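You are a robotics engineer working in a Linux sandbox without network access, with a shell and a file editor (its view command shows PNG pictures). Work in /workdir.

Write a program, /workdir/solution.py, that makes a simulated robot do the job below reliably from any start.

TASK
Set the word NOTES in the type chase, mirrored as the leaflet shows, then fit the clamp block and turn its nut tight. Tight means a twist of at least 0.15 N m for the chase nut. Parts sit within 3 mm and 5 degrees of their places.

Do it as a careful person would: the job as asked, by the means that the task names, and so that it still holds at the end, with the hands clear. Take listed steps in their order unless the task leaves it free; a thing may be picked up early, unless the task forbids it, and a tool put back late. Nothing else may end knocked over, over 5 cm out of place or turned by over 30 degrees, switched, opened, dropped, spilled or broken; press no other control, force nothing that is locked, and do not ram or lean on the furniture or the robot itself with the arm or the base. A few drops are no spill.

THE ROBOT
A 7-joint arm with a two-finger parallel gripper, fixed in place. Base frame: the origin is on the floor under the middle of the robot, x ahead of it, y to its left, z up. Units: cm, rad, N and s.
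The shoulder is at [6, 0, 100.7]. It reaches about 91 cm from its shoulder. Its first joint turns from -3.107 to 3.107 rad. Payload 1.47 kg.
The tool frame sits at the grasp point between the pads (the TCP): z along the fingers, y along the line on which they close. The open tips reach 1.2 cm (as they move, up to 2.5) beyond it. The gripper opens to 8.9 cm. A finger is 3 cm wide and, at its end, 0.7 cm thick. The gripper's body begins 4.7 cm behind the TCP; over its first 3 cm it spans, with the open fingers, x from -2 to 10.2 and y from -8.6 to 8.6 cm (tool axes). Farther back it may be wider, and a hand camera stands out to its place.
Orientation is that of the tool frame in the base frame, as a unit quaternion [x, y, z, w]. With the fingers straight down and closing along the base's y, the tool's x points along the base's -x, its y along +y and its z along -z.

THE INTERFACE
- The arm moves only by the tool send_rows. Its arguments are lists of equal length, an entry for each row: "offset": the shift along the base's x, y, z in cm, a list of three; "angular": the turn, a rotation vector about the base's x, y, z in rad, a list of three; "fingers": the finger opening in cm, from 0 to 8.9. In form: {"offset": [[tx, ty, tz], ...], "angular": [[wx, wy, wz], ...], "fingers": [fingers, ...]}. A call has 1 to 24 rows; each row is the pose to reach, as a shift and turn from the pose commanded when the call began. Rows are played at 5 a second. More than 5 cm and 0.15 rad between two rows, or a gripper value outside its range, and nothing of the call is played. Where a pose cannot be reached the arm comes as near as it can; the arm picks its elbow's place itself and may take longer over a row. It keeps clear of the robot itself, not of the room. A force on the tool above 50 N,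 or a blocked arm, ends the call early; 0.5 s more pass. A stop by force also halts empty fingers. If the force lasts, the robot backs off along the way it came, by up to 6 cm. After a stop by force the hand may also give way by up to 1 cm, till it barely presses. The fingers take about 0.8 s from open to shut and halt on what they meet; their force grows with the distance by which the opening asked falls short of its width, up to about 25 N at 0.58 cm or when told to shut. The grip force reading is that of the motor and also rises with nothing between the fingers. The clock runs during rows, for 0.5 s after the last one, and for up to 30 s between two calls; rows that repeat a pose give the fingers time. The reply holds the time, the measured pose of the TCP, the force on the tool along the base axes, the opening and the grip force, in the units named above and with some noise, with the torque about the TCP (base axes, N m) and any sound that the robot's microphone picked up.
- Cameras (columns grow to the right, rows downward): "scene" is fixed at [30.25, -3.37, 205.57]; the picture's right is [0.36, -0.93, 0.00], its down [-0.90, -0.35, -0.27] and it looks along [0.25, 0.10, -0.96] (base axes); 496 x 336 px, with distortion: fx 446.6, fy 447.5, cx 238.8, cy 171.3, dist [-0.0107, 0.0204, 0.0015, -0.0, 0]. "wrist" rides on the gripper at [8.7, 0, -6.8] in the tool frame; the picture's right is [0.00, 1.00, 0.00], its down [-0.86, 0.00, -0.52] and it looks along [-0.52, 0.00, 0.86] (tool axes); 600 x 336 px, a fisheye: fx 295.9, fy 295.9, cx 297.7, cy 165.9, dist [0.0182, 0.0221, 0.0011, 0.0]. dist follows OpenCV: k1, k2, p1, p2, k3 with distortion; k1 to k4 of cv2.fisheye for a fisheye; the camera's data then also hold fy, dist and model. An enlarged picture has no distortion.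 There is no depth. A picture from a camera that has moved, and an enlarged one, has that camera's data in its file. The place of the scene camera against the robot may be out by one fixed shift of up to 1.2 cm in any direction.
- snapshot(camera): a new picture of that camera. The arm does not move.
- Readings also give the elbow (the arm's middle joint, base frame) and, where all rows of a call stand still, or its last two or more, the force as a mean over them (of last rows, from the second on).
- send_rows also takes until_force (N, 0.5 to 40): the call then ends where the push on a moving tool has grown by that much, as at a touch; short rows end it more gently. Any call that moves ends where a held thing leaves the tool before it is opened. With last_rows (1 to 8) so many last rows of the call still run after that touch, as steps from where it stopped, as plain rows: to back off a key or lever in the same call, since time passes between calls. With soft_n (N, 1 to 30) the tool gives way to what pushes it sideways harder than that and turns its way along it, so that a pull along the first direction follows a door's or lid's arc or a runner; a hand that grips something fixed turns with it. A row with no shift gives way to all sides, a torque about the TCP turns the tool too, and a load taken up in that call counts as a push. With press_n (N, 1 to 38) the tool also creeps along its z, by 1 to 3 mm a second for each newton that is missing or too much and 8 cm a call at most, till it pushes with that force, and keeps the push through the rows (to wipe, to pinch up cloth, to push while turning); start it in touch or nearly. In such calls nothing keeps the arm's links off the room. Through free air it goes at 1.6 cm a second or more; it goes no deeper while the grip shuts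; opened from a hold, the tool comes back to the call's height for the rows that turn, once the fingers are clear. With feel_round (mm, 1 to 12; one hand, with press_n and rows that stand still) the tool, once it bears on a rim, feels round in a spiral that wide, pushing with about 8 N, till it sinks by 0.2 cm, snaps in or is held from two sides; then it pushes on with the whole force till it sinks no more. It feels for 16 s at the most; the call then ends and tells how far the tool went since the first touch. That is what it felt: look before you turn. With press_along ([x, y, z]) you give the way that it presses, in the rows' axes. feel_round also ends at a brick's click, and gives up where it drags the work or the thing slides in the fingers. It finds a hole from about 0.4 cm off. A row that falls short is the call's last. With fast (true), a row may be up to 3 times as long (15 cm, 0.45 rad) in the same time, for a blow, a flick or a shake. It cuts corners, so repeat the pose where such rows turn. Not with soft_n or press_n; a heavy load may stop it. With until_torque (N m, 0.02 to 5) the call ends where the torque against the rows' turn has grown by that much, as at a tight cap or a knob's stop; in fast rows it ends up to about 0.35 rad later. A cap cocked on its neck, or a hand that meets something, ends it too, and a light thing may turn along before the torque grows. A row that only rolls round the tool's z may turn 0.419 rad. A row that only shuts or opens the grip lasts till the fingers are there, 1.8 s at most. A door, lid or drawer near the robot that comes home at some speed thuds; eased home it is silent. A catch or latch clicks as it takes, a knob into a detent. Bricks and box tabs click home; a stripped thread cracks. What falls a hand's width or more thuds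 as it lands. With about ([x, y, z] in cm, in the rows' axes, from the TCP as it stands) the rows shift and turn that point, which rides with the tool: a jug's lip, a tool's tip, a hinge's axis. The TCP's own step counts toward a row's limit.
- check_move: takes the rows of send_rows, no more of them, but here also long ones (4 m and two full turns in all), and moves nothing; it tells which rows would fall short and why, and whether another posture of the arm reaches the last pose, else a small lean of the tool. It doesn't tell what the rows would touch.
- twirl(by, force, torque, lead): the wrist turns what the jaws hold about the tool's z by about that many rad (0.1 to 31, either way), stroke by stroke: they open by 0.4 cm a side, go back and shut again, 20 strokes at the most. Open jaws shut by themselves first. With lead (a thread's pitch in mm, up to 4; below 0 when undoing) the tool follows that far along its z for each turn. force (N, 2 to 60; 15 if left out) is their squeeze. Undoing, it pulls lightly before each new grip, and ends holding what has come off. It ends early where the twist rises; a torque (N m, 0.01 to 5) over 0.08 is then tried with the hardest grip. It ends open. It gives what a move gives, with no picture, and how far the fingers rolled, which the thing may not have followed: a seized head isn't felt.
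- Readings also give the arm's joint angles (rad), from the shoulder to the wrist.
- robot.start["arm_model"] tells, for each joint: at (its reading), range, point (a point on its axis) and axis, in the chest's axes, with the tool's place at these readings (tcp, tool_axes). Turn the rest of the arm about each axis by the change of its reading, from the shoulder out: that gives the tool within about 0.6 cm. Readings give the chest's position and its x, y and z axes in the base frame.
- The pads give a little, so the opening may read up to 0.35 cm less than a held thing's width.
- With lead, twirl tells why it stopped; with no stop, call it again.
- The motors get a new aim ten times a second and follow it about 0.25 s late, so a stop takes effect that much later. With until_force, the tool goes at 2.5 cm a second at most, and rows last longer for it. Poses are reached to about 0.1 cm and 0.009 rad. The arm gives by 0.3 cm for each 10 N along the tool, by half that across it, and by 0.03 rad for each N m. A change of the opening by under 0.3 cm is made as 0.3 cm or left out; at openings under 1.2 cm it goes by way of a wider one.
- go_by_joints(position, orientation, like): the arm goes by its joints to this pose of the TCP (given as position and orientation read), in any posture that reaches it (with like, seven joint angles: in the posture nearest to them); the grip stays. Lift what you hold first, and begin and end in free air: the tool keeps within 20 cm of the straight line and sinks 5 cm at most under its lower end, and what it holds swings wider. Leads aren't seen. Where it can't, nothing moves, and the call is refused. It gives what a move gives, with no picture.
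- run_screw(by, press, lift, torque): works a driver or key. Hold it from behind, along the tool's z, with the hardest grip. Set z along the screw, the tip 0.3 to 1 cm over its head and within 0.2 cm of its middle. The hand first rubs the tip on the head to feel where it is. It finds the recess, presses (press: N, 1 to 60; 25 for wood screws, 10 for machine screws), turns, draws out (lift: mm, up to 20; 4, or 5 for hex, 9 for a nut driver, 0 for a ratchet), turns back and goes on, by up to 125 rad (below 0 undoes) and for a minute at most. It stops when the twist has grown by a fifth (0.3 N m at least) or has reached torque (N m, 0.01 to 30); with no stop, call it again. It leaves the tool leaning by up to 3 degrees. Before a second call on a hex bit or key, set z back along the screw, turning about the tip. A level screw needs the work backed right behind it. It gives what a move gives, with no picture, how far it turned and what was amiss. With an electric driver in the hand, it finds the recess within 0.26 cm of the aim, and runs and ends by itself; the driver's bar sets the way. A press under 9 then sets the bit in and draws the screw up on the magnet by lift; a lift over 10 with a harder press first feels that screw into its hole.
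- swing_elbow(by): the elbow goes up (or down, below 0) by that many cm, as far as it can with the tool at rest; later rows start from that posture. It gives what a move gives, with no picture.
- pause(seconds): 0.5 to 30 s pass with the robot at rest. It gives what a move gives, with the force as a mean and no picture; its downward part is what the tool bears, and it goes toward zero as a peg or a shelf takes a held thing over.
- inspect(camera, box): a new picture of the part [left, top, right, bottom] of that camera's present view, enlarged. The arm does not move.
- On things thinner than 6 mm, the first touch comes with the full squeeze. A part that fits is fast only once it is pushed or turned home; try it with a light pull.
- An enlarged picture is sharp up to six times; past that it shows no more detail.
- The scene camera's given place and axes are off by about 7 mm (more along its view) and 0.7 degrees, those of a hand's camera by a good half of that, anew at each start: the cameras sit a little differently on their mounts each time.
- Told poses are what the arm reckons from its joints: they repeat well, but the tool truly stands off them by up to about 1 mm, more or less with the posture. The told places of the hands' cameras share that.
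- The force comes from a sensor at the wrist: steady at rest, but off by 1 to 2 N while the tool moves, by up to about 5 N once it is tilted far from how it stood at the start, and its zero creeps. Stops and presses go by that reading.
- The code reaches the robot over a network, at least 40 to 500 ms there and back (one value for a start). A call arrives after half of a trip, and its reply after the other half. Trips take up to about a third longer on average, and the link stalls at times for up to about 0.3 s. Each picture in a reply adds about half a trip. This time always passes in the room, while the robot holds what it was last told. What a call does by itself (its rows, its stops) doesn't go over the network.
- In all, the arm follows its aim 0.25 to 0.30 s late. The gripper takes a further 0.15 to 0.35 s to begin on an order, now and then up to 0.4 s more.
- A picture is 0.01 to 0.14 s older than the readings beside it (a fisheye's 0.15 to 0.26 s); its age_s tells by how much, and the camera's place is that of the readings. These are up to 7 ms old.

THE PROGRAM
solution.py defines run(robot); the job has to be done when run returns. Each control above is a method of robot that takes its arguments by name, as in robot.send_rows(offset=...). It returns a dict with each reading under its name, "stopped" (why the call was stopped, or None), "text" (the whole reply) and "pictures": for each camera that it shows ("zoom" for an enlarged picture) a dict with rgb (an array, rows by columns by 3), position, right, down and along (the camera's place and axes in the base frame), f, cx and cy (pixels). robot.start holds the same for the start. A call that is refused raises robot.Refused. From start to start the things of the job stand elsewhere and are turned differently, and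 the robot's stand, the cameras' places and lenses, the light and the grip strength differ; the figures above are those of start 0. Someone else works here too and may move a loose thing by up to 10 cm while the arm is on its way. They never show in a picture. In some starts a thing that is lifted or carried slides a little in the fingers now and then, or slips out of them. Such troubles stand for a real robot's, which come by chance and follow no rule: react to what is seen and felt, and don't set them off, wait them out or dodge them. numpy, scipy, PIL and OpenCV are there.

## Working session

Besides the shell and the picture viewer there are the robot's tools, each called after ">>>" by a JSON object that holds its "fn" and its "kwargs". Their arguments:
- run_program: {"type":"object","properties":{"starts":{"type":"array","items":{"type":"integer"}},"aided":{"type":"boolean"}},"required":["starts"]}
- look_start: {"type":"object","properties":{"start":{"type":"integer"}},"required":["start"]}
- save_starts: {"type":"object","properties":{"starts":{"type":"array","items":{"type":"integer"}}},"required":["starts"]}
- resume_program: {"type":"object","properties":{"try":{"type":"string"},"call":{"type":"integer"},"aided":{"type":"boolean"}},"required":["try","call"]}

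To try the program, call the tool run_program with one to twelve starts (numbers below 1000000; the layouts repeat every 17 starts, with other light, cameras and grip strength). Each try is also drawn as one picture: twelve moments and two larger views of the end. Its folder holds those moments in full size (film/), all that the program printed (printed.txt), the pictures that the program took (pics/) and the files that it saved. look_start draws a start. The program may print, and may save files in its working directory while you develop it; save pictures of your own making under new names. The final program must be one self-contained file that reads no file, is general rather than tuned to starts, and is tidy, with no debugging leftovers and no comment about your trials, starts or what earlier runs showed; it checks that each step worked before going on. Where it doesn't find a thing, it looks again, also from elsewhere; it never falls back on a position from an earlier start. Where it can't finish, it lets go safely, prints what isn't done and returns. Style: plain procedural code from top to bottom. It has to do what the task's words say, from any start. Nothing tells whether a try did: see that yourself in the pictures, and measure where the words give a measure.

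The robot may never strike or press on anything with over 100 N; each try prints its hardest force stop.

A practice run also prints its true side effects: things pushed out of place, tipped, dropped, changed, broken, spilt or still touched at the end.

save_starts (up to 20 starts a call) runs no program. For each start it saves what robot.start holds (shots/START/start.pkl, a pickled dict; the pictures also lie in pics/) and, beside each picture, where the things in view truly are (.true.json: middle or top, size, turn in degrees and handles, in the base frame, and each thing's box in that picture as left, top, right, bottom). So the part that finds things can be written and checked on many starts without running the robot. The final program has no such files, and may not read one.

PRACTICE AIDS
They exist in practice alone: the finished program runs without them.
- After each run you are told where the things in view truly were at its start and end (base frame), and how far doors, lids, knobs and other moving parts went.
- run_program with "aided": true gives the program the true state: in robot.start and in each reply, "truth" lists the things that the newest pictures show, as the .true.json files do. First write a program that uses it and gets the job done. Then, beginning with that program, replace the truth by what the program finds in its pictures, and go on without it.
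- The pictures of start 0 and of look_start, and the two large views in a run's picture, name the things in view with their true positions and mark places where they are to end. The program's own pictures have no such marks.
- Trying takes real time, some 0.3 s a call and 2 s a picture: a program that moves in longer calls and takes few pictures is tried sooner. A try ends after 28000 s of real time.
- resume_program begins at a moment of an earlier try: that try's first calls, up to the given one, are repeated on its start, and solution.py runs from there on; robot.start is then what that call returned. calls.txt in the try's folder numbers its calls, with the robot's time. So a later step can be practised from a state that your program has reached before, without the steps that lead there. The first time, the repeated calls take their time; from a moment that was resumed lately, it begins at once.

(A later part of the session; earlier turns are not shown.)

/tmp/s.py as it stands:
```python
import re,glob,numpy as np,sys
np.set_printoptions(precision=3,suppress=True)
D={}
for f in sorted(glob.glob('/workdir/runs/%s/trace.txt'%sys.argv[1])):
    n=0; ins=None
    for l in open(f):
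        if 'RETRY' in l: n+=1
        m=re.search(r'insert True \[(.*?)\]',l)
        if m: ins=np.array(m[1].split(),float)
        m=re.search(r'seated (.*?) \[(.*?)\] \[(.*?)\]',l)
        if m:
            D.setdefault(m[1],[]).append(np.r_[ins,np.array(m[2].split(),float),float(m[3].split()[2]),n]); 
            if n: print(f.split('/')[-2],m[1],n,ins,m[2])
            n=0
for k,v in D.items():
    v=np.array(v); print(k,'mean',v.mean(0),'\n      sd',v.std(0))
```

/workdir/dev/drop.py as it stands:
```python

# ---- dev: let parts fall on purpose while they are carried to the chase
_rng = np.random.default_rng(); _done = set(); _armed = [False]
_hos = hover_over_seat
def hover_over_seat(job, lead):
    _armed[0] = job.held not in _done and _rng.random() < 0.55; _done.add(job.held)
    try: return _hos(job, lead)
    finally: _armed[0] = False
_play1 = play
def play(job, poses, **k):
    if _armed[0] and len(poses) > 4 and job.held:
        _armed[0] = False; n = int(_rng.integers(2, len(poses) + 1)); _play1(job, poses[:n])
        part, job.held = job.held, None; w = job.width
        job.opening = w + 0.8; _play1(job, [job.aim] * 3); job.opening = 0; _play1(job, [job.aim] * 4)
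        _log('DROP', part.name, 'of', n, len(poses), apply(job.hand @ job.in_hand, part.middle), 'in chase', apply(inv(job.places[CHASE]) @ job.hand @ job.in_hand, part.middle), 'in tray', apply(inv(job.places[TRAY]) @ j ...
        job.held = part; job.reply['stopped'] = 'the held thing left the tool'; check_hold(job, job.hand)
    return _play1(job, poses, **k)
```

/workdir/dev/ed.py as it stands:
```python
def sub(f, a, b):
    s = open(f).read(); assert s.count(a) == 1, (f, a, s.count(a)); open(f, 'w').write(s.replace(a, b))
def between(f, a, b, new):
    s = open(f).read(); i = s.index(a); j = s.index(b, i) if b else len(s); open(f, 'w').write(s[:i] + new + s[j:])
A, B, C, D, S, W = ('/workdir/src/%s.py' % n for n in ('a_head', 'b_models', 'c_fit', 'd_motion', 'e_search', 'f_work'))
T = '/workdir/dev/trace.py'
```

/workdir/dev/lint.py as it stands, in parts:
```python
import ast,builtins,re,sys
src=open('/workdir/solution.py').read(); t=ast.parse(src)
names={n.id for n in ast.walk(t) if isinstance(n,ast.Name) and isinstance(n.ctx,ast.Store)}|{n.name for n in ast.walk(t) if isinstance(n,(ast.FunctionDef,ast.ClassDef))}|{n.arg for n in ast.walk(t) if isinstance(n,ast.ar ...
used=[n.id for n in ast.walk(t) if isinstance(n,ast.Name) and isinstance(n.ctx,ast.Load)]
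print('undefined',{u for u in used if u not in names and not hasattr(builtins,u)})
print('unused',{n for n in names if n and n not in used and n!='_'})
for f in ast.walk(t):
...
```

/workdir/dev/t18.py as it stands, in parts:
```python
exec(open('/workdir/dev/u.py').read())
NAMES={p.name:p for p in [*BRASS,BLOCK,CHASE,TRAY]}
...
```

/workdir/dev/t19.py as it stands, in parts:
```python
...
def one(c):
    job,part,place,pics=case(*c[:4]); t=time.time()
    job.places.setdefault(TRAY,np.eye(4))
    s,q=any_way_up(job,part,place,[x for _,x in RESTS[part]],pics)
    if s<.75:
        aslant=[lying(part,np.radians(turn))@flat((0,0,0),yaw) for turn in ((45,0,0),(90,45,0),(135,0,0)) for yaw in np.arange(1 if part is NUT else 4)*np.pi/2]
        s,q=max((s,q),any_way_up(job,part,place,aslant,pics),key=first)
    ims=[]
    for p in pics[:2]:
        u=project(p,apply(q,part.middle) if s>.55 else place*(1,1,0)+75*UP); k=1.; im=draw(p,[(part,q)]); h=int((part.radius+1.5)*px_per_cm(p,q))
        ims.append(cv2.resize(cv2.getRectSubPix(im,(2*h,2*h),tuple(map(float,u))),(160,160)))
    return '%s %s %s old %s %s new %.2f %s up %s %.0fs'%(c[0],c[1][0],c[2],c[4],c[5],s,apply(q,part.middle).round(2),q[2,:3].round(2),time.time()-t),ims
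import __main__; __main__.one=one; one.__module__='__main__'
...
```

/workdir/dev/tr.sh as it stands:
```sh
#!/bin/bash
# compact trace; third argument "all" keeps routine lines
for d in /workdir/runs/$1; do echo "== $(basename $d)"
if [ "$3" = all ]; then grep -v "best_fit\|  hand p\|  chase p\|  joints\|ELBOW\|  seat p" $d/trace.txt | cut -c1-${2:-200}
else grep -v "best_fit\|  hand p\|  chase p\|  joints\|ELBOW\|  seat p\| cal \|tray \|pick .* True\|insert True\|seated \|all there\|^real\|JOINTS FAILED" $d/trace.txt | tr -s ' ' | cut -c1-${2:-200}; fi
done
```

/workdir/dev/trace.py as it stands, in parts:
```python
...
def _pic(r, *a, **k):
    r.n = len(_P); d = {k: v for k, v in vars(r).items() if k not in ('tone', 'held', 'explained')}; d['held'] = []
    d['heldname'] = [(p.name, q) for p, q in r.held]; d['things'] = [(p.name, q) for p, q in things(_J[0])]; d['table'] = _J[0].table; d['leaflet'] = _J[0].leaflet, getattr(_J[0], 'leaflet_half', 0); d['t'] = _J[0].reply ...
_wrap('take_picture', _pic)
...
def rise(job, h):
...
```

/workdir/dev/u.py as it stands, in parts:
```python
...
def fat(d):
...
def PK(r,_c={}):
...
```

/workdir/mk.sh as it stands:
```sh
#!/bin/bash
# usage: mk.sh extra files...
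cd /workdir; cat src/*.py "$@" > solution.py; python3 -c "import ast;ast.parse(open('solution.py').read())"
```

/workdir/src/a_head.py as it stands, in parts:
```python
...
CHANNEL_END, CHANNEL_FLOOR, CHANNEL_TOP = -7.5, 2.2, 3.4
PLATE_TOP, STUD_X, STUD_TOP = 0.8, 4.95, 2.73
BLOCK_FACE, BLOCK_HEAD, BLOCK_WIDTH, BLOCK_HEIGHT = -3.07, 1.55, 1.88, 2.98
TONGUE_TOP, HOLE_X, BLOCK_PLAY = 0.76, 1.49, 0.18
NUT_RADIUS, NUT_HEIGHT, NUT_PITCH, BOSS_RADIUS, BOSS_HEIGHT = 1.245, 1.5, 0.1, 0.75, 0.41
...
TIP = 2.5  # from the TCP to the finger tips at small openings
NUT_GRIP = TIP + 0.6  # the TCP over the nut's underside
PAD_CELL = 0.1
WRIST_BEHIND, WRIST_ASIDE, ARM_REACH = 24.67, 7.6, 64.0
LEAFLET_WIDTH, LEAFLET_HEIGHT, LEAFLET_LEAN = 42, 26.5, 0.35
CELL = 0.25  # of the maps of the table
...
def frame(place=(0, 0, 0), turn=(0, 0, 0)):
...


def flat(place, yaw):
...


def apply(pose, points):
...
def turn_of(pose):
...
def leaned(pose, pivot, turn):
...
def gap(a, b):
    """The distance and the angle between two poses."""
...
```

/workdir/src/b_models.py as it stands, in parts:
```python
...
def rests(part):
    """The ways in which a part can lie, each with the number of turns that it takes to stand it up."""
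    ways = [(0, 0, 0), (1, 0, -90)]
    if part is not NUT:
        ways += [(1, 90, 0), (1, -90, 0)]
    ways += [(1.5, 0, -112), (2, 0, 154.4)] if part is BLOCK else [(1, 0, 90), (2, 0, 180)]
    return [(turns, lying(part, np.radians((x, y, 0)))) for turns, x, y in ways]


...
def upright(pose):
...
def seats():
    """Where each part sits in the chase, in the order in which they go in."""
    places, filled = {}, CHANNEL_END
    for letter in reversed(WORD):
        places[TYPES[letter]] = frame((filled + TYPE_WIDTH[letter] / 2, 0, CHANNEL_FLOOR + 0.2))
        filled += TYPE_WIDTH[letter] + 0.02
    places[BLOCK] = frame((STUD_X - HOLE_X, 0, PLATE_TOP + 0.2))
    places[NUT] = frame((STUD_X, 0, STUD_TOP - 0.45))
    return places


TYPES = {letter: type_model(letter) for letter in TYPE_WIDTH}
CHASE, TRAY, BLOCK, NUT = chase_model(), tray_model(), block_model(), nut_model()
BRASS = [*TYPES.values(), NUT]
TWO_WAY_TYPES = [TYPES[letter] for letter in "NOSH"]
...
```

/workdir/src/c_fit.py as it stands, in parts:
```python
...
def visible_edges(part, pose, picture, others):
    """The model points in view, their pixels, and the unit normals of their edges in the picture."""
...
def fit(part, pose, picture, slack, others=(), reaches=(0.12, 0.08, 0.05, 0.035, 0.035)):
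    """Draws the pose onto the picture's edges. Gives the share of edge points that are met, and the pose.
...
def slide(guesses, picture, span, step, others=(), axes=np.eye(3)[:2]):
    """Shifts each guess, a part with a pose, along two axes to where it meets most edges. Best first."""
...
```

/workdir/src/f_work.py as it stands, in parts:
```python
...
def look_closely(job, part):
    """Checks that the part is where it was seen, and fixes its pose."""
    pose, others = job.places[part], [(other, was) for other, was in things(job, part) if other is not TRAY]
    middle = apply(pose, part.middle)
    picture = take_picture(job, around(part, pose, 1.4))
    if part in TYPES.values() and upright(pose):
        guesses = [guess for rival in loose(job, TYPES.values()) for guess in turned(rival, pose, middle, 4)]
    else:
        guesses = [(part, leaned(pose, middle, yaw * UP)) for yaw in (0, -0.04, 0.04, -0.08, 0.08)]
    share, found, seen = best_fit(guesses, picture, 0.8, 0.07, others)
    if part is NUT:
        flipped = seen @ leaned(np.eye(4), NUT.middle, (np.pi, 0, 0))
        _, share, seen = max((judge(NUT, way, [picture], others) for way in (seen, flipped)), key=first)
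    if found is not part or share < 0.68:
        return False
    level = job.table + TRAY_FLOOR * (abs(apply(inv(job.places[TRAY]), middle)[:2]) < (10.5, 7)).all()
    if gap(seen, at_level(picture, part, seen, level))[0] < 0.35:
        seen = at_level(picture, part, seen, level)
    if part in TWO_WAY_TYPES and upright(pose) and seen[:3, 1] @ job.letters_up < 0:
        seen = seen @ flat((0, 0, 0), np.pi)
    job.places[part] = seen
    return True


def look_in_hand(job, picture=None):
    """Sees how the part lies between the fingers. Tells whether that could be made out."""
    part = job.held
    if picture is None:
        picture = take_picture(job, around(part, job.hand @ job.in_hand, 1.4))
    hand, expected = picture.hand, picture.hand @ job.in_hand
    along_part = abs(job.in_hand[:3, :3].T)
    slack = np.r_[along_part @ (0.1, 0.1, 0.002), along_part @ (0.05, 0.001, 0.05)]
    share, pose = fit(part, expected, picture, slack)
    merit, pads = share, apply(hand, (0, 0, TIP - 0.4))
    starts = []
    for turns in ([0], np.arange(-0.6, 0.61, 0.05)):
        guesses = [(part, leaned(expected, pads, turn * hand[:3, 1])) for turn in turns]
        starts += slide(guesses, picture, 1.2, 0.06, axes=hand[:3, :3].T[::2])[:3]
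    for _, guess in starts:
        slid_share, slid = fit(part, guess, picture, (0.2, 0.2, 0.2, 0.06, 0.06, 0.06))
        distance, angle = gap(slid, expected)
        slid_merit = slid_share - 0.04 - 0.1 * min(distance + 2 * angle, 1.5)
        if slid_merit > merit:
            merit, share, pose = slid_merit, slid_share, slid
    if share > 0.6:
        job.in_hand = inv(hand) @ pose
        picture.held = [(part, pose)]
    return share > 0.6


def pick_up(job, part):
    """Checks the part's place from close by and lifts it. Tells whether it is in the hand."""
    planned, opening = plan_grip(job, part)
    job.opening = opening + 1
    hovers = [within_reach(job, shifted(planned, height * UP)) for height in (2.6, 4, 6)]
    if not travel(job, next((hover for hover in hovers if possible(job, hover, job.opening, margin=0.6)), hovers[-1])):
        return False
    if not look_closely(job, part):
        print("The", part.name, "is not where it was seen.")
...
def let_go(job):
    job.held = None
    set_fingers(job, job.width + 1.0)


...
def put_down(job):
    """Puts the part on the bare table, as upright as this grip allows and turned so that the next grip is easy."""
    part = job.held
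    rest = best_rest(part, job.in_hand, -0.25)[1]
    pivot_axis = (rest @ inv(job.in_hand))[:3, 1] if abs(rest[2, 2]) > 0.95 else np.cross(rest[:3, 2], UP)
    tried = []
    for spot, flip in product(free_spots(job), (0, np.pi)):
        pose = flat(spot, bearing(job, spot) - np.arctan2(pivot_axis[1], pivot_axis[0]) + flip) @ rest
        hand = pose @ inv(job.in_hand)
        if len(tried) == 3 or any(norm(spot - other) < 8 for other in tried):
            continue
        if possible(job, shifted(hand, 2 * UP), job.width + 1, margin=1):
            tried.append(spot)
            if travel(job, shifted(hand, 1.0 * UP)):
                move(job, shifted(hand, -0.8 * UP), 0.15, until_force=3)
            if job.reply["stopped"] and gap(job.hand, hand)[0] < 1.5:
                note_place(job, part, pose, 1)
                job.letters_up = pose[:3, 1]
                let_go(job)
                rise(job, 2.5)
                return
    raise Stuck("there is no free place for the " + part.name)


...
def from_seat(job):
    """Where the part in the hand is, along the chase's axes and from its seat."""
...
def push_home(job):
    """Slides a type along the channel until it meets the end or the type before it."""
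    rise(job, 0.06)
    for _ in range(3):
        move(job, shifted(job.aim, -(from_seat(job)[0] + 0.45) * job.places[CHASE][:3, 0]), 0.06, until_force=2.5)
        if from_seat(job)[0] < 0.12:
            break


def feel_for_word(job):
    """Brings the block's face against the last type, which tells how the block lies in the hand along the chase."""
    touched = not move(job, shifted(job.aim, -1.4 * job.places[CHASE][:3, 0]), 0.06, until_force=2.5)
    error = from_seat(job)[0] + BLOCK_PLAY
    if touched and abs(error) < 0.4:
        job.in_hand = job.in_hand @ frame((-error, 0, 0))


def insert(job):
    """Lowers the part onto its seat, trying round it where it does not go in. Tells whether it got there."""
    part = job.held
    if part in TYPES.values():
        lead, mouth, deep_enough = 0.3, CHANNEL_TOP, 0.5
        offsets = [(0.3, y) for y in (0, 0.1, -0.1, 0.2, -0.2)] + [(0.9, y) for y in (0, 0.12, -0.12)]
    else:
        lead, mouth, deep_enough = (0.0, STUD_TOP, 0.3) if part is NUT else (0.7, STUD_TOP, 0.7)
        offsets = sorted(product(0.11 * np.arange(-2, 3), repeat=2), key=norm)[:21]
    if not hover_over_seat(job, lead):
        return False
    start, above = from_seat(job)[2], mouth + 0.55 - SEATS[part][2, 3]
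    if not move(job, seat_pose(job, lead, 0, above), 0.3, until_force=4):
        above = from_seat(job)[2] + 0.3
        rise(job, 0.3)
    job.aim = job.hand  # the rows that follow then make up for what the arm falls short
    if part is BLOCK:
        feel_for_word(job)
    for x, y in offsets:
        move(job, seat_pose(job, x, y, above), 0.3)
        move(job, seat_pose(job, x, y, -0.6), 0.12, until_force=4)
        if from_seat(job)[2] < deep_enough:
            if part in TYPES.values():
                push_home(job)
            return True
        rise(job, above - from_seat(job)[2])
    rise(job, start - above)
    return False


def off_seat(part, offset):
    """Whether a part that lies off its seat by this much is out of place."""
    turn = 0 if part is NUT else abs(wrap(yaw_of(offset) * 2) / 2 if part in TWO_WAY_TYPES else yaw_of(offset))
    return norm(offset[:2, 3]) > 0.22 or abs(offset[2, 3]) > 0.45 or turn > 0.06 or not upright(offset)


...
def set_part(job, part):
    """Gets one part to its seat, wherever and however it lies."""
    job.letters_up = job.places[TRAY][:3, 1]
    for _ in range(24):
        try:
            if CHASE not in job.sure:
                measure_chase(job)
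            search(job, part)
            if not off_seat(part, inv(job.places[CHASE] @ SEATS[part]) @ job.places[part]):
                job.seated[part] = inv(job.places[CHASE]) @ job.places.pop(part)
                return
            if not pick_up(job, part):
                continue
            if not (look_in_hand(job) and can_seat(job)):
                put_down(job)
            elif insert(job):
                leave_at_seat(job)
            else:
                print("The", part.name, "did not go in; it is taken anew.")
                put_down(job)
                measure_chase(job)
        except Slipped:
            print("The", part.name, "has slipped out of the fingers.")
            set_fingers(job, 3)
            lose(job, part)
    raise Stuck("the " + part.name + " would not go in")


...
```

View /tmp/a.png

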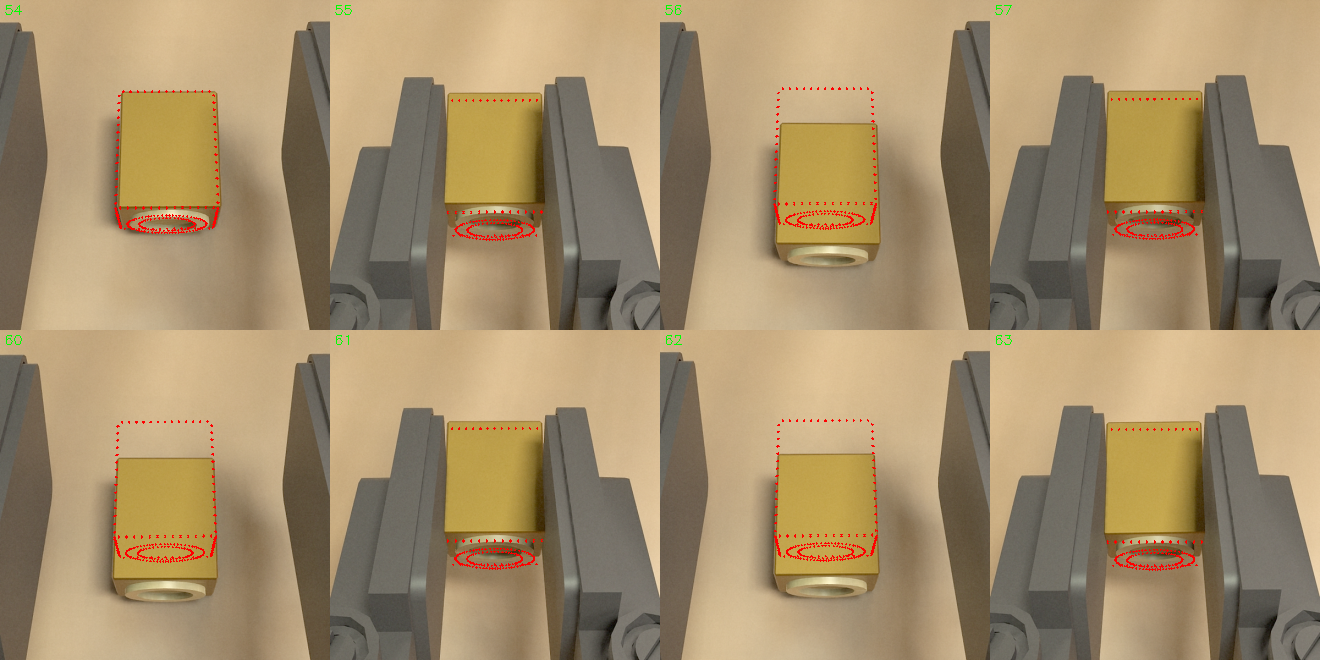

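```bash
cd /workdir && cp -r src /tmp/src_old && cat > /tmp/e.py <<'EOF'
exec(open('/workdir/dev/ed.py').read())
between(W, "    share, pose = fit(part, expected, picture, slack)\n", "    if share > 0.6:\n        job.in_hand", '''    fits, pads = [(0.0, *fit(part, expected, picture, slack))], apply(hand, (0, 0, TIP - 0.4))
    for turns in ((-0.05, 0, 0.05), np.arange(-0.6, 0.61, 0.05)):
        guesses = [(part, leaned(expected, pads, turn * hand[:3, 1])) for turn in turns]
        for _, guess in slide(guesses, picture, 1.2, 0.06, axes=hand[:3, :3].T[::2])[:3]:
            share, pose = fit(part, guess, picture, (0.2, 0.2, 0.2, 0.06, 0.06, 0.06))
            distance, angle = gap(pose, expected)
            fits.append((0.04 + 0.1 * min(distance + 2 * angle, 1.5), share, pose))
    _, share, pose = max(fits, key=lambda found: (
        (found[1] - found[0] - 0.3) * len(visible_edges(part, found[2], picture, ())[0])))
''')
# block sits against the word
sub(A, "PLATE_TOP, STUD_X, STUD_TOP = 0.8, 4.95, 2.73", "PLATE_TOP, STUD_X, STUD_TOP = 0.8, 4.91, 2.73")
sub(A, "TONGUE_TOP, HOLE_X, BLOCK_PLAY = 0.76, 1.49, 0.18", "TONGUE_TOP, HOLE_X, BLOCK_PLAY = 0.76, 1.49, 0.15")
sub(B, "places[BLOCK] = frame((STUD_X - HOLE_X, 0, PLATE_TOP + 0.2))", "places[BLOCK] = frame((STUD_X - HOLE_X - BLOCK_PLAY, 0, PLATE_TOP + 0.2))")
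sub(W, '"""Slides a type along the channel until it meets the end or the type before it."""', '"""Slides the part along the chase until it meets the closed end or the type before it."""')
sub(W, "error = from_seat(job)[0] + BLOCK_PLAY", "error = from_seat(job)[0]")
sub(W, '''        offsets = [(0.3, y) for y in (0, 0.1, -0.1, 0.2, -0.2)] + [(0.9, y) for y in (0, 0.12, -0.12)]
    else:
        lead, mouth, deep_enough = (0.0, STUD_TOP, 0.3) if part is NUT else (0.7, STUD_TOP, 0.7)
        offsets = sorted(product(0.11 * np.arange(-2, 3), repeat=2), key=norm)[:21]
''', '''        offsets = [(0.3, y) for y in (0, -0.1, 0.1, -0.2, 0.2)] + [(0.9, y) for y in (0, -0.12, 0.12)]
    else:
        lead, mouth, deep_enough = (0.0, STUD_TOP, 0.3) if part is NUT else (0.85, STUD_TOP, 0.7)
        offsets = np.array(sorted(product(0.11 * np.arange(-2, 3), repeat=2), key=norm)[:21])
''')
sub(W, '''        feel_for_word(job)
    for x, y in offsets:
''', '''        feel_for_word(job)
        offsets += (BLOCK_PLAY, 0)
    for x, y in np.add(offsets, (0, -RUN_OUT)):
''')
sub(W, '''            if part in TYPES.values():
                push_home(job)''', '''            if part is not NUT:
                push_home(job)''')
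sub(W, "norm(offset[:2, 3]) > 0.22", "norm(offset[:2, 3]) > 0.25")
sub(A, "PAD_CELL = 0.1\n", "PAD_CELL = 0.1\nRUN_OUT = 0.03  # how far the hand strays across the chase as it comes down\n")
EOF
python3 /tmp/e.py; cat > /tmp/t5.py <<'EOF'
exec(open('/workdir/dev/u.py').read())
NAMES={p.name:p for p in [*BRASS,BLOCK,CHASE,TRAY]}
new=look_in_hand
s=open('/tmp/src_old/f_work.py').read(); exec(s[s.index('def look_in_hand'):s.index('def pick_up')]); old=look_in_hand
from multiprocessing import Pool
def one(r):
    out=[];n=0
    P=PK(r); tr=open(f'/workdir/runs/{r}/trace.txt').read()
    for i,d in enumerate(P):
        if not d['heldname'] or not ('hand p%d '%i in tr or 'SLID p%d '%i in tr): continue
        p=fat(d); part=NAMES[d['heldname'][0][0]]; h=inv(p.hand)@d['heldname'][0][1]; R=[]
        for f in (old,new):
            job=SimpleNamespace(held=part,in_hand=h); ok=f(job,p); R.append((ok,inv(h)@job.in_hand))
        n+=1
        if R[0][0]!=R[1][0] or gap(R[0][1],R[1][1])[0]>.04: out.append('%s p%d %s '%(r,i,part.name)+' | '.join('%s %s %s'%(ok,q[:3,3].round(2),np.degrees(turn_of(q)).round(1)) for ok,q in R))
    return out,n
cv2.setNumThreads(1)
with Pool(2) as pool:
    N=0
    for o,n in pool.map(one,[f.split('/')[-1] for f in sorted(glob.glob('/workdir/runs/03[01]*'))],1):
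        N+=n; print('\n'.join(o)) if o else 0
print(N)
EOF
time python3 /tmp/t5.py
```

```text
030_start2 p40 type E True [0.07 0.   0.11] [ 0.   1.3 -0.2] | True [ 0.8  -0.1   0.72] [-1.4  7.4  1.2]
030_start5 p107 nut True [-0.1  -0.01 -0.  ] [-0.3  0.  -0.1] | True [-0.04  0.   -0.08] [ 0.1  0.6 -0.1]
030_start6 p85 type T True [ 0.07  0.01 -0.1 ] [-0.  -0.3  0.4] | True [-0.    0.01 -0.  ] [ 0.1 -0.   0. ]
030_start6 p86 type T True [0.03 0.   0.  ] [-0.1  0.  -0.5] | True [-0.03  0.01  0.04] [-0.   0.5 -0.4]
030_start7 p52 type E True [-0.62 -1.51  0.13] [-0.2 -0.7  1.4] | True [-1.   -2.05  0.05] [-0.1 -1.3 29. ]
030_start7 p103 type O True [ 0.09 -0.02  0.01] [0. 0. 0.] | True [ 1.11 -0.05  0.6 ] [ -0.  -22.4   0.1]
030_start7 p134 clamp block True [ 0.11 -0.01 -0.13] [-0.   0.1 -0.5] | True [ 0.02 -0.03 -0.  ] [-0.2 -0.  -0.3]
031_start38 p56 clamp block True [ 0.05  0.02 -0.16] [-0.1  0.2  0.2] | True [-0.04  0.02 -0.  ] [ 0.  -0.   0.4]
031_start42 p24 type E True [ 0.12 -0.01 -0.49] [-0.1 -1.5 -0. ] | True [ 0.09 -0.01 -0.43] [-0.1 -3.   0. ]
031_start42 p29 type T True [ 0.07 -0.01 -0.  ] [ 0.2  0.  -0.2] | True [-0.11 -0.   -0.11] [-0.   1.  -0.1]
031_start43 p47 clamp block True [ 0.13 -0.   -0.16] [0.1 0.1 0.1] | True [0.02 0.02 0.  ] [ 0.2 -0.   0. ]
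031_start44 p44 clamp block True [ 0.11  0.01 -0.13] [ 0.1  0.4 -0.1] | True [ 0.04 -0.01  0.  ] [-0.1  0.   0.1]
031_start45 p60 clamp block True [ 0.07 -0.   -0.1 ] [0.2 0.4 0. ] | True [ 0.01 -0.   -0.  ] [-0.4 -0.   0.2]
031_start46 p46 clamp block True [ 0.11 -0.01 -0.11] [-0.3  0.3 -0.5] | True [ 0.05 -0.01 -0.  ] [-0.   0.  -0.4]
031_start49 p58 clamp block True [ 0.09  0.   -0.13] [0.1 0.4 0.4] | True [ 0.02 -0.    0.  ] [-0.2 -0.   0.3]
031_start51 p36 type E True [ 0.05 -0.    0.  ] [-0.1  0.   0.1] | True [0.   0.   0.05] [-0.1  0.   0.3]
031_start51 p37 type E True [-0.01  0.    0.  ] [0.  0.  0.2] | True [-0.03 -0.    0.03] [0.  0.1 0.2]
031_start51 p55 type O True [-0.36  0.05 -0.61] [ -0.4 -17.1   0.2] | True [ 0.2  -0.01 -0.09] [-0.1 -1.5 -0.1]
031_start51 p57 type O True [-0.24  0.01 -0.68] [ -0.1 -24.3  -0. ] | True [ 0.21 -0.   -0.11] [-0.1 -1.7 -0.2]
031_start51 p59 type O True [-0.24  0.01 -0.68] [  0.3 -24.8   0.3] | True [ 0.21  0.01 -0.1 ] [ 0.4 -1.6 -0.3]
031_start51 p61 type O True [-0.21 -0.01 -0.61] [ -0.  -20.8  -0.2] | True [ 0.1 -0.  -0.1] [-0.3  0.7  0.7]
031_start51 p63 type O True [ 0.06  0.01 -0.12] [0.5 0.5 0.1] | True [ 0.16  0.02 -0.1 ] [ 0.6 -0.9 -0.2]
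031_start51 p100 clamp block True [0.   0.01 0.  ] [ 0.2 -0.  -0.3] | True [ 0.03  0.01 -0.06] [ 0.4 -2.  -0.2]
284
real	2m31.037s
user	4m41.584s
sys	0m10.799s
```

```bash
cd /workdir && cat > /tmp/e.py <<'EOF'
exec(open('/workdir/dev/ed.py').read())
sub(W, '''    _, share, pose = max(fits, key=lambda found: (
        (found[1] - found[0] - 0.3) * len(visible_edges(part, found[2], picture, ())[0])))
''', '''    _, share, pose = max(fits, key=lambda found: found[1] - found[0])
''')
sub(W, "fits.append((0.04 + 0.1 * min(distance + 2 * angle, 1.5), share, pose))", "fits.append((0.04 + 0.1 * min(distance + 3 * angle, 2), share, pose))")
EOF
python3 /tmp/e.py; time python3 /tmp/t5.py
```

```text
030_start7 p52 type E True [-0.62 -1.51  0.13] [-0.2 -0.7  1.4] | True [ 0.58 -0.8   0.  ] [-0.2 -1.  -3.4]
031_start51 p55 type O True [-0.36  0.05 -0.61] [ -0.4 -17.1   0.2] | True [ 0.2  -0.01 -0.09] [-0.1 -1.5 -0.1]
031_start51 p57 type O True [-0.24  0.01 -0.68] [ -0.1 -24.3  -0. ] | True [ 0.21 -0.   -0.11] [-0.1 -1.7 -0.2]
031_start51 p59 type O True [-0.24  0.01 -0.68] [  0.3 -24.8   0.3] | True [ 0.21  0.01 -0.1 ] [ 0.4 -1.6 -0.3]
031_start51 p61 type O True [-0.21 -0.01 -0.61] [ -0.  -20.8  -0.2] | True [ 0.1 -0.  -0.1] [-0.3  0.7  0.7]
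031_start51 p63 type O True [ 0.06  0.01 -0.12] [0.5 0.5 0.1] | True [ 0.16  0.02 -0.1 ] [ 0.6 -0.9 -0.2]
284
real	2m26.039s
user	4m33.560s
sys	0m10.218s
```

```bash
cd /workdir && cat > /tmp/e.py <<'EOF'
exec(open('/workdir/dev/ed.py').read())
sub(W, '''    if part in TWO_WAY_TYPES and upright(pose) and seen[:3, 1] @ job.letters_up < 0:
        seen = seen @ flat((0, 0, 0), np.pi)
    job.places[part] = seen
''', '''    if part in TWO_WAY_TYPES:
        seen = min(seen, seen @ flat((0, 0, 0), np.pi), key=lambda way: gap(way, job.last_turned)[1])
    job.places[part] = job.last_turned = seen
''')
sub(W, "job.letters_up = pose[:3, 1]", "job.last_turned = pose")
sub(W, "job.letters_up = job.places[TRAY][:3, 1]", "job.last_turned = job.places[TRAY]")
sub(W, '''    part = job.held
    let_go(job)
    rise(job, 3.0)
''', '''    part, job.last_turned = job.held, job.places[CHASE]
    let_go(job)
    rise(job, 3.0)
''')
sub(D, '''        job.held = None
        raise Slipped''', '''        job.held, job.last_turned = None, job.hand @ job.in_hand
        raise Slipped''')
EOF
python3 /tmp/e.py; grep -n "letters_up\|last_turned" src/*.py; ./mk.sh && python3 dev/lint.py && ./mk.sh dev/trace.py dev/drop.py
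```

```text
src/d_motion.py:96:        job.held, job.last_turned = None, job.hand @ job.in_hand
src/f_work.py:92:        seen = min(seen, seen @ flat((0, 0, 0), np.pi), key=lambda way: gap(way, job.last_turned)[1])
src/f_work.py:93:    job.places[part] = job.last_turned = seen
src/f_work.py:187:                job.last_turned = pose
src/f_work.py:323:    part, job.last_turned = job.held, job.places[CHASE]
src/f_work.py:337:    job.last_turned = job.places[TRAY]
undefined set()
unused {'tangent', 'run'}
long [] 1635 lines
```

>>> {"fn": "run_program", "kwargs": {"starts": [2,7,9,10,13,14,15,16]}}

```text
start 2: the program ran to its end; ended at 1703 s after 684 calls; force stops 0; side effects: none; picture: runs/032_start2/film.png
truly, at the start (base frame, cm): letter s type middle [50.2, 19.0, 75.7], turned -60.0 degrees; letter e type middle [38.3, 26.6, 75.7], turned -60.0 degrees; letter t type middle [45.3, 27.7, 75.7], turned -60.0 degrees; letter o type middle [43.3, 17.9, 75.7], turned -60.0 degrees; letter n type middle [45.7, 13.6, 75.7], turned -60.0 degrees; clamp block middle [46.0, -21.1, 75.5], turned -24.0 degrees; chase nut middle [59.8, -9.8, 74.7], turned 74.0 degrees; type chase middle [50.8, -2.0, 75.8], turned -90.0 degrees; leaflet middle [76.8, -0.7, 87.3], turned -89.0 degrees; letter m type middle [40.8, 22.2, 75.7], turned -60.0 degrees; type tray middle [44.9, 21.7, 74.5], turned -60.0 degrees; letter h type middle [47.8, 23.3, 75.7], turned -60.0 degrees
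truly, at the end (base frame, cm): letter s type middle [50.8, 4.9, 77.6], turned 90.0 degrees; letter e type middle [50.8, 3.5, 77.6], turned -90.0 degrees; letter t type middle [50.7, 2.1, 77.6], turned -90.0 degrees; letter o type middle [50.7, 0.4, 77.6], turned -90.0 degrees; letter n type middle [50.7, -1.4, 77.6], turned -90.0 degrees; clamp block middle [50.7, -5.4, 76.5], turned -90.0 degrees; chase nut middle [50.7, -7.0, 76.5], turned 117.0 degrees; type chase middle [50.7, -2.0, 75.8], turned -90.0 degrees; leaflet middle [76.8, -0.7, 87.3], turned -89.0 degrees; type tray middle [44.9, 21.7, 74.5], turned -60.0 degrees; letter h type middle [47.8, 23.3, 75.7], turned -61.0 degrees; letter m type middle [40.8, 22.2, 75.7], turned -60.0 degrees
The type S has slipped out of the fingers.
The type S has slipped out of the fingers.
The type S has slipped out of the fingers.
The type S has slipped out of the fingers.
The type E has slipped out of the fingers.
The type E has slipped out of the fingers.
The type O has slipped out of the fingers.
The clamp block has slipped out of the fingers.
The nut has slipped out of the fingers.
NOTES is set and clamped; the nut took 0.23 N m.

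start 7: the program ran to its end; ended at 2297 s after 1040 calls; force stops 0; side effects: none; picture: runs/032_start7/film.png
truly, at the start (base frame, cm): letter s type middle [54.4, 12.0, 75.7], turned -94.0 degrees; letter e type middle [48.6, 24.9, 75.7], turned -94.0 degrees; letter t type middle [55.1, 22.0, 75.7], turned -94.0 degrees; letter o type middle [48.0, 14.9, 75.7], turned -94.0 degrees; letter n type middle [47.6, 9.9, 75.7], turned -94.0 degrees; clamp block middle [57.3, -34.2, 75.5], turned 90.0 degrees; chase nut middle [71.4, -4.8, 74.7], turned -156.0 degrees; type chase middle [60.8, -7.0, 75.8], turned -90.0 degrees; letter h type middle [54.7, 17.0, 75.7], turned -94.0 degrees; type tray middle [51.4, 17.2, 74.5], turned -94.0 degrees; letter m type middle [48.3, 19.9, 75.7], turned -94.0 degrees
truly, at the end (base frame, cm): letter s type middle [60.8, -0.1, 77.6], turned -90.0 degrees; letter e type middle [60.8, -1.4, 77.6], turned -90.0 degrees; letter t type middle [60.8, -2.9, 77.6], turned -90.0 degrees; letter o type middle [60.8, -4.6, 77.6], turned -90.0 degrees; letter n type middle [60.8, -6.4, 77.6], turned -90.0 degrees; clamp block middle [60.7, -10.4, 76.5], turned -89.0 degrees; chase nut middle [60.7, -11.9, 76.5], turned -66.0 degrees; type chase middle [60.8, -7.0, 75.8], turned -90.0 degrees; leaflet middle [86.0, -3.7, 87.3], turned -91.0 degrees; letter h type middle [54.7, 17.0, 75.7], turned -94.0 degrees; type tray middle [51.4, 17.2, 74.5], turned -94.0 degrees; letter m type middle [48.3, 19.9, 75.7], turned -94.0 degrees
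The type S has slipped out of the fingers.
The type T has slipped out of the fingers.
The type T has slipped out of the fingers.
The type O has slipped out of the fingers.
The type O has slipped out of the fingers.
The clamp block has slipped out of the fingers.
The clamp block has slipped out of the fingers.
The nut has slipped out of the fingers.
The fingers did not get the nut.
The fingers did not get the nut.
The fingers did not get the nut.
The fingers did not get the nut.
The nut has slipped out of the fingers.
The fingers did not get the nut.
The fingers did not get the nut.
The nut has slipped out of the fingers.
The nut has slipped out of the fingers.
NOTES is set and clamped; the nut took 0.29 N m.

start 9: the program ran to its end; ended at 892 s after 457 calls; force stops 0; side effects: none; picture: runs/032_start9/film.png
truly, at the start (base frame, cm): letter s type middle [59.1, 23.3, 75.7], turned -80.0 degrees; letter e type middle [50.5, 34.6, 75.7], turned -80.0 degrees; letter t type middle [57.4, 33.2, 75.7], turned -80.0 degrees; letter o type middle [52.2, 24.7, 75.7], turned -80.0 degrees; letter n type middle [53.0, 19.8, 75.7], turned -80.0 degrees; clamp block middle [53.3, -2.2, 75.5], turned -124.0 degrees; chase nut middle [63.6, -24.0, 74.7], turned 102.0 degrees; letter m type middle [51.3, 29.6, 75.7], turned -80.0 degrees; type tray middle [55.0, 27.7, 74.5], turned -80.0 degrees; letter h type middle [58.2, 28.3, 75.7], turned -80.0 degrees
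truly, at the end (base frame, cm): letter s type middle [65.8, 9.9, 77.6], turned -90.0 degrees; letter e type middle [65.8, 8.5, 77.6], turned -90.0 degrees; letter t type middle [65.8, 7.1, 77.6], turned -90.0 degrees; letter o type middle [65.8, 5.4, 77.6], turned -90.0 degrees; letter n type middle [65.7, 3.6, 77.6], turned -90.0 degrees; clamp block middle [65.7, -0.4, 76.5], turned -90.0 degrees; chase nut middle [65.7, -2.0, 76.5], turned 125.0 degrees; type chase middle [65.8, 3.0, 75.8], turned -90.0 degrees; leaflet middle [91.2, -6.9, 87.3], turned -94.0 degrees; letter h type middle [58.2, 28.3, 75.7], turned -80.0 degrees; type tray middle [55.0, 27.7, 74.5], turned -80.0 degrees; letter m type middle [51.3, 29.6, 75.7], turned -80.0 degrees
The type S has slipped out of the fingers.
The type T has slipped out of the fingers.
The type T is not where it was seen.
The type N has slipped out of the fingers.
The nut has slipped out of the fingers.
The nut has slipped out of the fingers.
NOTES is set and clamped; the nut took 0.32 N m.

start 10: the program ran to its end; ended at 908 s after 439 calls; force stops 0; side effects: none; picture: runs/032_start10/film.png
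truly, at the start (base frame, cm): letter s type middle [65.0, 27.3, 75.7], turned -78.0 degrees; letter e type middle [56.0, 38.2, 75.7], turned -78.0 degrees; letter t type middle [62.9, 37.1, 75.7], turned -78.0 degrees; letter o type middle [58.0, 28.4, 75.7], turned -78.0 degrees; letter n type middle [59.0, 23.5, 75.7], turned -78.0 degrees; clamp block middle [57.0, -9.3, 75.5], turned 67.0 degrees; chase nut middle [69.2, -12.3, 74.7], turned 168.0 degrees; letter m type middle [57.0, 33.3, 75.7], turned -78.0 degrees
truly, at the end (base frame, cm): letter s type middle [65.8, 9.9, 77.6], turned -90.0 degrees; letter e type middle [65.7, 8.6, 77.6], turned -90.0 degrees; letter t type middle [65.8, 7.1, 77.6], turned -90.0 degrees; letter o type middle [65.8, 5.4, 77.6], turned -90.0 degrees; letter n type middle [65.8, 3.6, 77.6], turned -90.0 degrees; clamp block middle [65.7, -0.3, 76.5], turned -89.0 degrees; chase nut middle [65.8, -1.9, 76.5], turned 155.0 degrees; type chase middle [65.8, 3.0, 75.8], turned -90.0 degrees; leaflet middle [85.2, -4.0, 87.3], turned -88.0 degrees; letter h type middle [63.9, 32.2, 75.7], turned -78.0 degrees; type tray middle [60.7, 31.5, 74.5], turned -78.0 degrees; letter m type middle [57.0, 33.3, 75.7], turned -78.0 degrees
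The type S has slipped out of the fingers.
The type S has slipped out of the fingers.
The type T has slipped out of the fingers.
The type O has slipped out of the fingers.
The type N has slipped out of the fingers.
NOTES is set and clamped; the nut took 0.30 N m.

start 13: the program ran to its end; ended at 1440 s after 638 calls; force stops 0; side effects: none; picture: runs/032_start13/film.png
truly, at the start (base frame, cm): letter s type middle [61.2, 20.0, 75.7], turned -101.0 degrees; letter e type middle [57.1, 33.5, 75.7], turned -101.0 degrees; letter t type middle [63.1, 29.8, 75.7], turned -101.0 degrees; letter o type middle [55.2, 23.7, 75.7], turned -101.0 degrees; letter n type middle [54.3, 18.8, 75.7], turned -101.0 degrees; clamp block middle [47.4, 2.4, 75.5], turned 0.0 degrees; chase nut middle [67.8, 2.2, 74.7], turned -165.0 degrees; type chase middle [60.8, -2.0, 75.8], turned -90.0 degrees; letter m type middle [56.2, 28.6, 75.7], turned -101.0 degrees; type tray middle [58.9, 25.5, 74.5], turned -101.0 degrees; letter h type middle [62.2, 24.9, 75.7], turned -101.0 degrees
truly, at the end (base frame, cm): letter s type middle [60.8, 4.9, 77.6], turned -90.0 degrees; letter e type middle [60.8, 3.6, 77.6], turned -90.0 degrees; letter t type middle [60.8, 2.1, 77.6], turned -90.0 degrees; letter o type middle [60.8, 0.4, 77.6], turned -90.0 degrees; letter n type middle [60.8, -1.4, 77.6], turned -90.0 degrees; clamp block middle [60.7, -5.3, 76.5], turned -89.0 degrees; chase nut middle [60.8, -6.9, 76.5], turned -111.0 degrees; type chase middle [60.8, -2.0, 75.8], turned -90.0 degrees; leaflet middle [82.5, -2.8, 87.3], turned -92.0 degrees; letter h type middle [62.2, 24.9, 75.7], turned -101.0 degrees; type tray middle [58.9,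 25.5, 74.5], turned -101.0 degrees; letter m type middle [56.2, 28.6, 75.7], turned -101.0 degrees
The type S has slipped out of the fingers.
The type E has slipped out of the fingers.
The type T has slipped out of the fingers.
The clamp block has slipped out of the fingers.
The clamp block has slipped out of the fingers.
The clamp block has slipped out of the fingers.
The clamp block is not where it was seen.
The nut has slipped out of the fingers.
The nut has slipped out of the fingers.
The fingers did not get the nut.
NOTES is set and clamped; the nut took 0.29 N m.

start 14: the program ran to its end; ended at 877 s after 401 calls; force stops 0; side effects: none; picture: runs/032_start14/film.png
truly, at the start (base frame, cm): letter s type middle [57.1, 29.2, 75.7], turned -112.0 degrees; letter e type middle [55.7, 43.3, 75.7], turned -112.0 degrees; letter t type middle [60.9, 38.4, 75.7], turned -112.0 degrees; letter o type middle [51.9, 34.0, 75.7], turned -112.0 degrees; letter n type middle [50.0, 29.4, 75.7], turned -112.0 degrees; clamp block middle [39.5, 9.4, 75.5], turned -68.0 degrees; chase nut middle [64.9, -3.5, 74.7], turned -137.0 degrees; type chase middle [55.8, 8.0, 75.8], turned -90.0 degrees; leaflet middle [80.2, 1.6, 87.3], turned -88.0 degrees
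truly, at the end (base frame, cm): letter s type middle [55.8, 14.9, 77.6], turned -90.0 degrees; letter e type middle [55.8, 13.5, 77.6], turned -90.0 degrees; letter t type middle [55.8, 12.1, 77.6], turned -90.0 degrees; letter o type middle [55.8, 10.4, 77.6], turned -90.0 degrees; letter n type middle [55.8, 8.6, 77.6], turned -90.0 degrees; clamp block middle [55.8, 4.6, 76.5], turned -90.0 degrees; chase nut middle [55.8, 3.0, 76.5], turned -147.0 degrees; type chase middle [55.8, 8.0, 75.8], turned -90.0 degrees; leaflet middle [80.2, 1.6, 87.3], turned -88.0 degrees; letter h type middle [59.0, 33.8, 75.7], turned -112.0 degrees; type tray middle [55.9, 35.1, 74.5], turned -112.0 degrees; letter m type middle [53.8, 38.6, 75.7], turned -112.0 degrees
The type S has slipped out of the fingers.
The type O has slipped out of the fingers.
The type N has slipped out of the fingers.
NOTES is set and clamped; the nut took 0.22 N m.

start 15: the program ran to its end; ended at 1202 s after 522 calls; force stops 0; side effects: none; picture: runs/032_start15/film.png
truly, at the start (base frame, cm): letter s type middle [64.8, 12.6, 75.7], turned -106.0 degrees; letter e type middle [61.8, 26.4, 75.7], turned -106.0 degrees; letter t type middle [67.5, 22.2, 75.7], turned -106.0 degrees; letter o type middle [59.1, 16.8, 75.7], turned -106.0 degrees; letter n type middle [57.7, 12.0, 75.7], turned -106.0 degrees; clamp block middle [64.3, -29.4, 75.5], turned 94.0 degrees; chase nut middle [58.5, -24.0, 74.7], turned 76.0 degrees; type chase middle [60.8, -7.0, 75.8], turned -90.0 degrees; type tray middle [62.9, 18.3, 74.5], turned -106.0 degrees; letter h type middle [66.1, 17.4, 75.7], turned -106.0 degrees; letter m type middle [60.4, 21.6, 75.7], turned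 -106.0 degrees
truly, at the end (base frame, cm): letter s type middle [60.7, -0.1, 77.6], turned -90.0 degrees; letter e type middle [60.7, -1.4, 77.6], turned -90.0 degrees; letter t type middle [60.7, -2.9, 77.6], turned -90.0 degrees; letter o type middle [60.7, -4.6, 77.6], turned -90.0 degrees; letter n type middle [60.7, -6.4, 77.6], turned -90.0 degrees; clamp block middle [60.7, -10.4, 76.5], turned -90.0 degrees; chase nut middle [60.7, -11.9, 76.5], turned 49.0 degrees; type chase middle [60.7, -7.0, 75.8], turned -90.0 degrees; leaflet middle [87.8, -5.9, 87.3], turned -91.0 degrees; letter h type middle [66.1, 17.4, 75.7], turned -106.0 degrees; type tray middle [62.9, 18.3, 74.5], turned -106.0 degrees; letter m type middle [60.4, 21.6, 75.7], turned -106.0 degrees
The type E has slipped out of the fingers.
The type T has slipped out of the fingers.
The type N has slipped out of the fingers.
The type N is not where it was seen.
The clamp block did not go in; it is taken anew.
The clamp block has slipped out of the fingers.
NOTES is set and clamped; the nut took 0.39 N m.

start 16: the program ran to its end; ended at 1139 s after 505 calls; force stops 0; side effects: none; picture: runs/032_start16/film.png
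truly, at the start (base frame, cm): letter s type middle [65.2, 14.6, 75.7], turned -98.0 degrees; letter e type middle [60.4, 27.9, 75.7], turned -98.0 degrees; letter t type middle [66.6, 24.5, 75.7], turned -98.0 degrees; letter o type middle [59.0, 18.0, 75.7], turned -98.0 degrees; letter n type middle [58.3, 13.0, 75.7], turned -98.0 degrees; clamp block middle [66.9, -22.9, 75.5], turned -59.0 degrees; chase nut middle [57.0, -0.7, 74.7], turned -86.0 degrees; letter m type middle [59.7, 22.9, 75.7], turned -98.0 degrees; type tray middle [62.6, 20.0, 74.5], turned -98.0 degrees; letter h type middle [65.9, 19.5, 75.7], turned -98.0 degrees
truly, at the end (base frame, cm): letter s type middle [65.8, -0.1, 77.6], turned -90.0 degrees; letter e type middle [65.8, -1.4, 77.6], turned -90.0 degrees; letter t type middle [65.8, -2.9, 77.6], turned -90.0 degrees; letter o type middle [65.8, -4.6, 77.6], turned 90.0 degrees; letter n type middle [65.8, -6.4, 77.6], turned -90.0 degrees; clamp block middle [65.7, -10.4, 76.5], turned -90.0 degrees; chase nut middle [65.8, -11.9, 76.5], turned -73.0 degrees; type chase middle [65.8, -7.0, 75.8], turned -90.0 degrees; leaflet middle [84.7, -0.4, 87.3], turned -91.0 degrees; letter h type middle [65.9, 19.5, 75.7], turned -98.0 degrees; type tray middle [62.6, 20.0, 74.5], turned -98.0 degrees; letter m type middle [59.7, 22.9, 75.7], turned -98.0 degrees
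The type S has slipped out of the fingers.
The type T has slipped out of the fingers.
The type T has slipped out of the fingers.
The type O has slipped out of the fingers.
The type O has slipped out of the fingers.
The nut has slipped out of the fingers.
NOTES is set and clamped; the nut took 0.28 N m.
```

```bash
cd /workdir && ls runs | tail -9 && dev/tr.sh '032_start7' 190 | awk '$1>1150' | grep -v "CANNOT" | head -80
```

```text
031_start51
032_start10
032_start13
032_start14
032_start15
032_start16
032_start2
032_start7
032_start9
== 032_start7
1152.5 pick nut False 3.6
1175.8 GRIP nut lean 1.12 roll 0.00 3.5800000000000005
1199.7 SLID p149 [0.34 0.92 0.92 0.92 0.92 0.92 0.92] [0.26 0.02 0.02] [-0.2 0.3 -0.9] 2.32
1216.1 PUT DOWN [ 51.93 -29.56 79.76] lean 0.46 [-0.771, 0.555, 0.052, 1.815, 0.527, 0.949, 1.031]
1216.1 GRIP nut lean 0.50 roll 0.00 3.5800000000000005
1225.4 GRIP nut lean 1.12 roll -0.00 3.5800000000000005
1259.1 PUT DOWN [ 51.93 -28.11 79.43] lean 0.47 [-0.298, 0.536, -0.105, 1.866, -0.527, 0.908, -1.018]
1264.1 GRIP nut lean 1.12 roll -0.00 3.5800000000000005
1286.9 SLID p153 [0.31 0.9 0.9 0.9 0.9 0.9 0.79] [0.25 0.02 0.02] [-0.4 0.2 -0.5] 2.32
1303.0 PUT DOWN [ 49.88 -29.52 79.81] lean 0.45 [-0.789, 0.499, 0.049, 1.904, 0.539, 0.909, 1.016]
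1303.0 GRIP nut lean 0.50 roll 0.00 3.5800000000000005
1312.2 GRIP nut lean 1.12 roll 0.00 3.5800000000000005
1345.4 PUT DOWN [ 51.9 -28.21 79.42] lean 0.46 [-0.311, 0.532, -0.096, 1.871, -0.529, 0.901, -1.019]
1350.5 GRIP nut lean 1.12 roll -0.00 3.5800000000000005
1375.1 pick nut False 3.6
1394.9 GRIP nut lean 1.12 roll -0.00 3.5800000000000005
1416.0 pick nut False 3.6
1438.2 GRIP nut lean 1.12 roll 0.00 3.5800000000000005
1460.2 pick nut False 3.6
1481.8 GRIP nut lean 1.12 roll -0.00 3.5800000000000005
1501.2 SLIP stopped in row 5: the held thing left the tool; the commanded pose is now the measured one 0.0 dict_values([[array([ 51.62, -28.37, 77.03])]])
1524.5 GRIP nut lean 1.12 roll -0.00 3.5800000000000005
1545.0 PLAY short stopped in row 3: the held thing left the tool; the commanded pose is now the measured one [0.02 0. ] [-1.2, 1.3, -1.1] [0.007, 0.686, -0.18, 1.984, -1.267, 1.084, 2.59]
1545.0 TEXT ['stopped in row 3: the held thing left the tool; the commanded pose is now the measured one']
1548.8 pick nut False 3.6
1569.5 GRIP nut lean 1.12 roll 0.00 3.5800000000000005
1608.5 PUT DOWN [ 49.69 -35.41 79.55] lean 0.45 [-0.887, 0.586, 0.068, 1.775, 0.52, 0.925, 1.025]
1608.5 GRIP nut lean 0.50 roll 0.00 3.5800000000000005
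1617.9 GRIP nut lean 1.12 roll 0.00 3.5800000000000005
1651.5 PUT DOWN [ 52.04 -32.22 79.43] lean 0.46 [-0.374, 0.602, -0.101, 1.756, -0.496, 0.944, -1.063]
1656.5 GRIP nut lean 1.12 roll -0.00 3.5800000000000005
1678.6 pick nut False 3.6
1699.2 GRIP nut lean 1.12 roll -0.00 3.5800000000000005
1751.8 ANYWAY [185, 186, 187] nut [ 45.78 -28.04 74.28] 0.93 mid [ 45.38 -28.1 75.11] up [-0.76 0.65 0.01] z [-0.96 -0.27 0.01]
1751.8 GRIP nut lean 0.51 roll 0.08 3.5800000000000005
1764.1 GRIP nut lean 0.09 roll 0.09 3.5800000000000005
1795.0 PUT DOWN [ 50.74 -28.01 79.35] lean 0.00 [-0.648, 0.435, 0.093, 2.005, -0.059, 0.702, -1.534]
1795.0 GRIP nut lean 0.50 roll 0.00 3.5800000000000005
1799.7 GRIP nut lean 1.12 roll -0.01 3.5800000000000005
1820.3 SLIP stopped in row 13: the held thing left the tool; the commanded pose is now the measured one 0.0 dict_values([[array([ 49.03, -29.17, 89.56])]])
1847.9 ANYWAY [194, 195, 196] nut [ 46.03 -24.54 74.28] 0.02 mid [ 49.14 -25.04 78.78] up [ 1. -0. -0.01] z [ 0.67 0.74 -0.01]
1847.9 ANYWAY [194, 195, 196] nut [ 46.03 -24.54 74.28] 0.01 mid [ 45.54 -20.95 76.82] up [-0.52 0.85 0.03] z [-1. 0.06 0.03]
1888.8 ANYWAY [197, 198, 199] nut [ 49.03 -29.17 89.56] 0.01 mid [ 46.79 -31.24 76.3 ] up [-0.97 -0.24 0.04] z [-0.98 0.19 0.04]
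1888.8 ANYWAY [197, 198, 199] nut [ 49.03 -29.17 89.56] 0.02 mid [ 46.81 -32.22 75.63] up [-0.14 0.82 0.56] z [-0.83 0.01 0.56]
2026.8 ANYWAY [227, 228, 229] nut [56.78 0.46 74.28] 0.93 mid [56.47 0.89 74.93] up [ 1. -0. 0.] z [-0.76 0.65 0. ]
2026.8 GRIP nut lean 0.50 roll -0.00 3.5800000000000005
2050.5 GRIP nut lean 0.50 roll -0.00 3.5800000000000005
2059.2 SLID p231 [0.94 0.94 0.94 0.94 0.94 0.94 0.88] [-0.14 -0. -0.23] [-0.1 -0. 0.4] 2.32
2077.3 PUT DOWN [ 51.84 -29.51 79.57] lean 1.08 [-1.038, 0.833, 0.14, 1.583, 0.874, 1.389, -2.435]
2273.8 twist 0.290 turns 6.00 0.27/2.32
```

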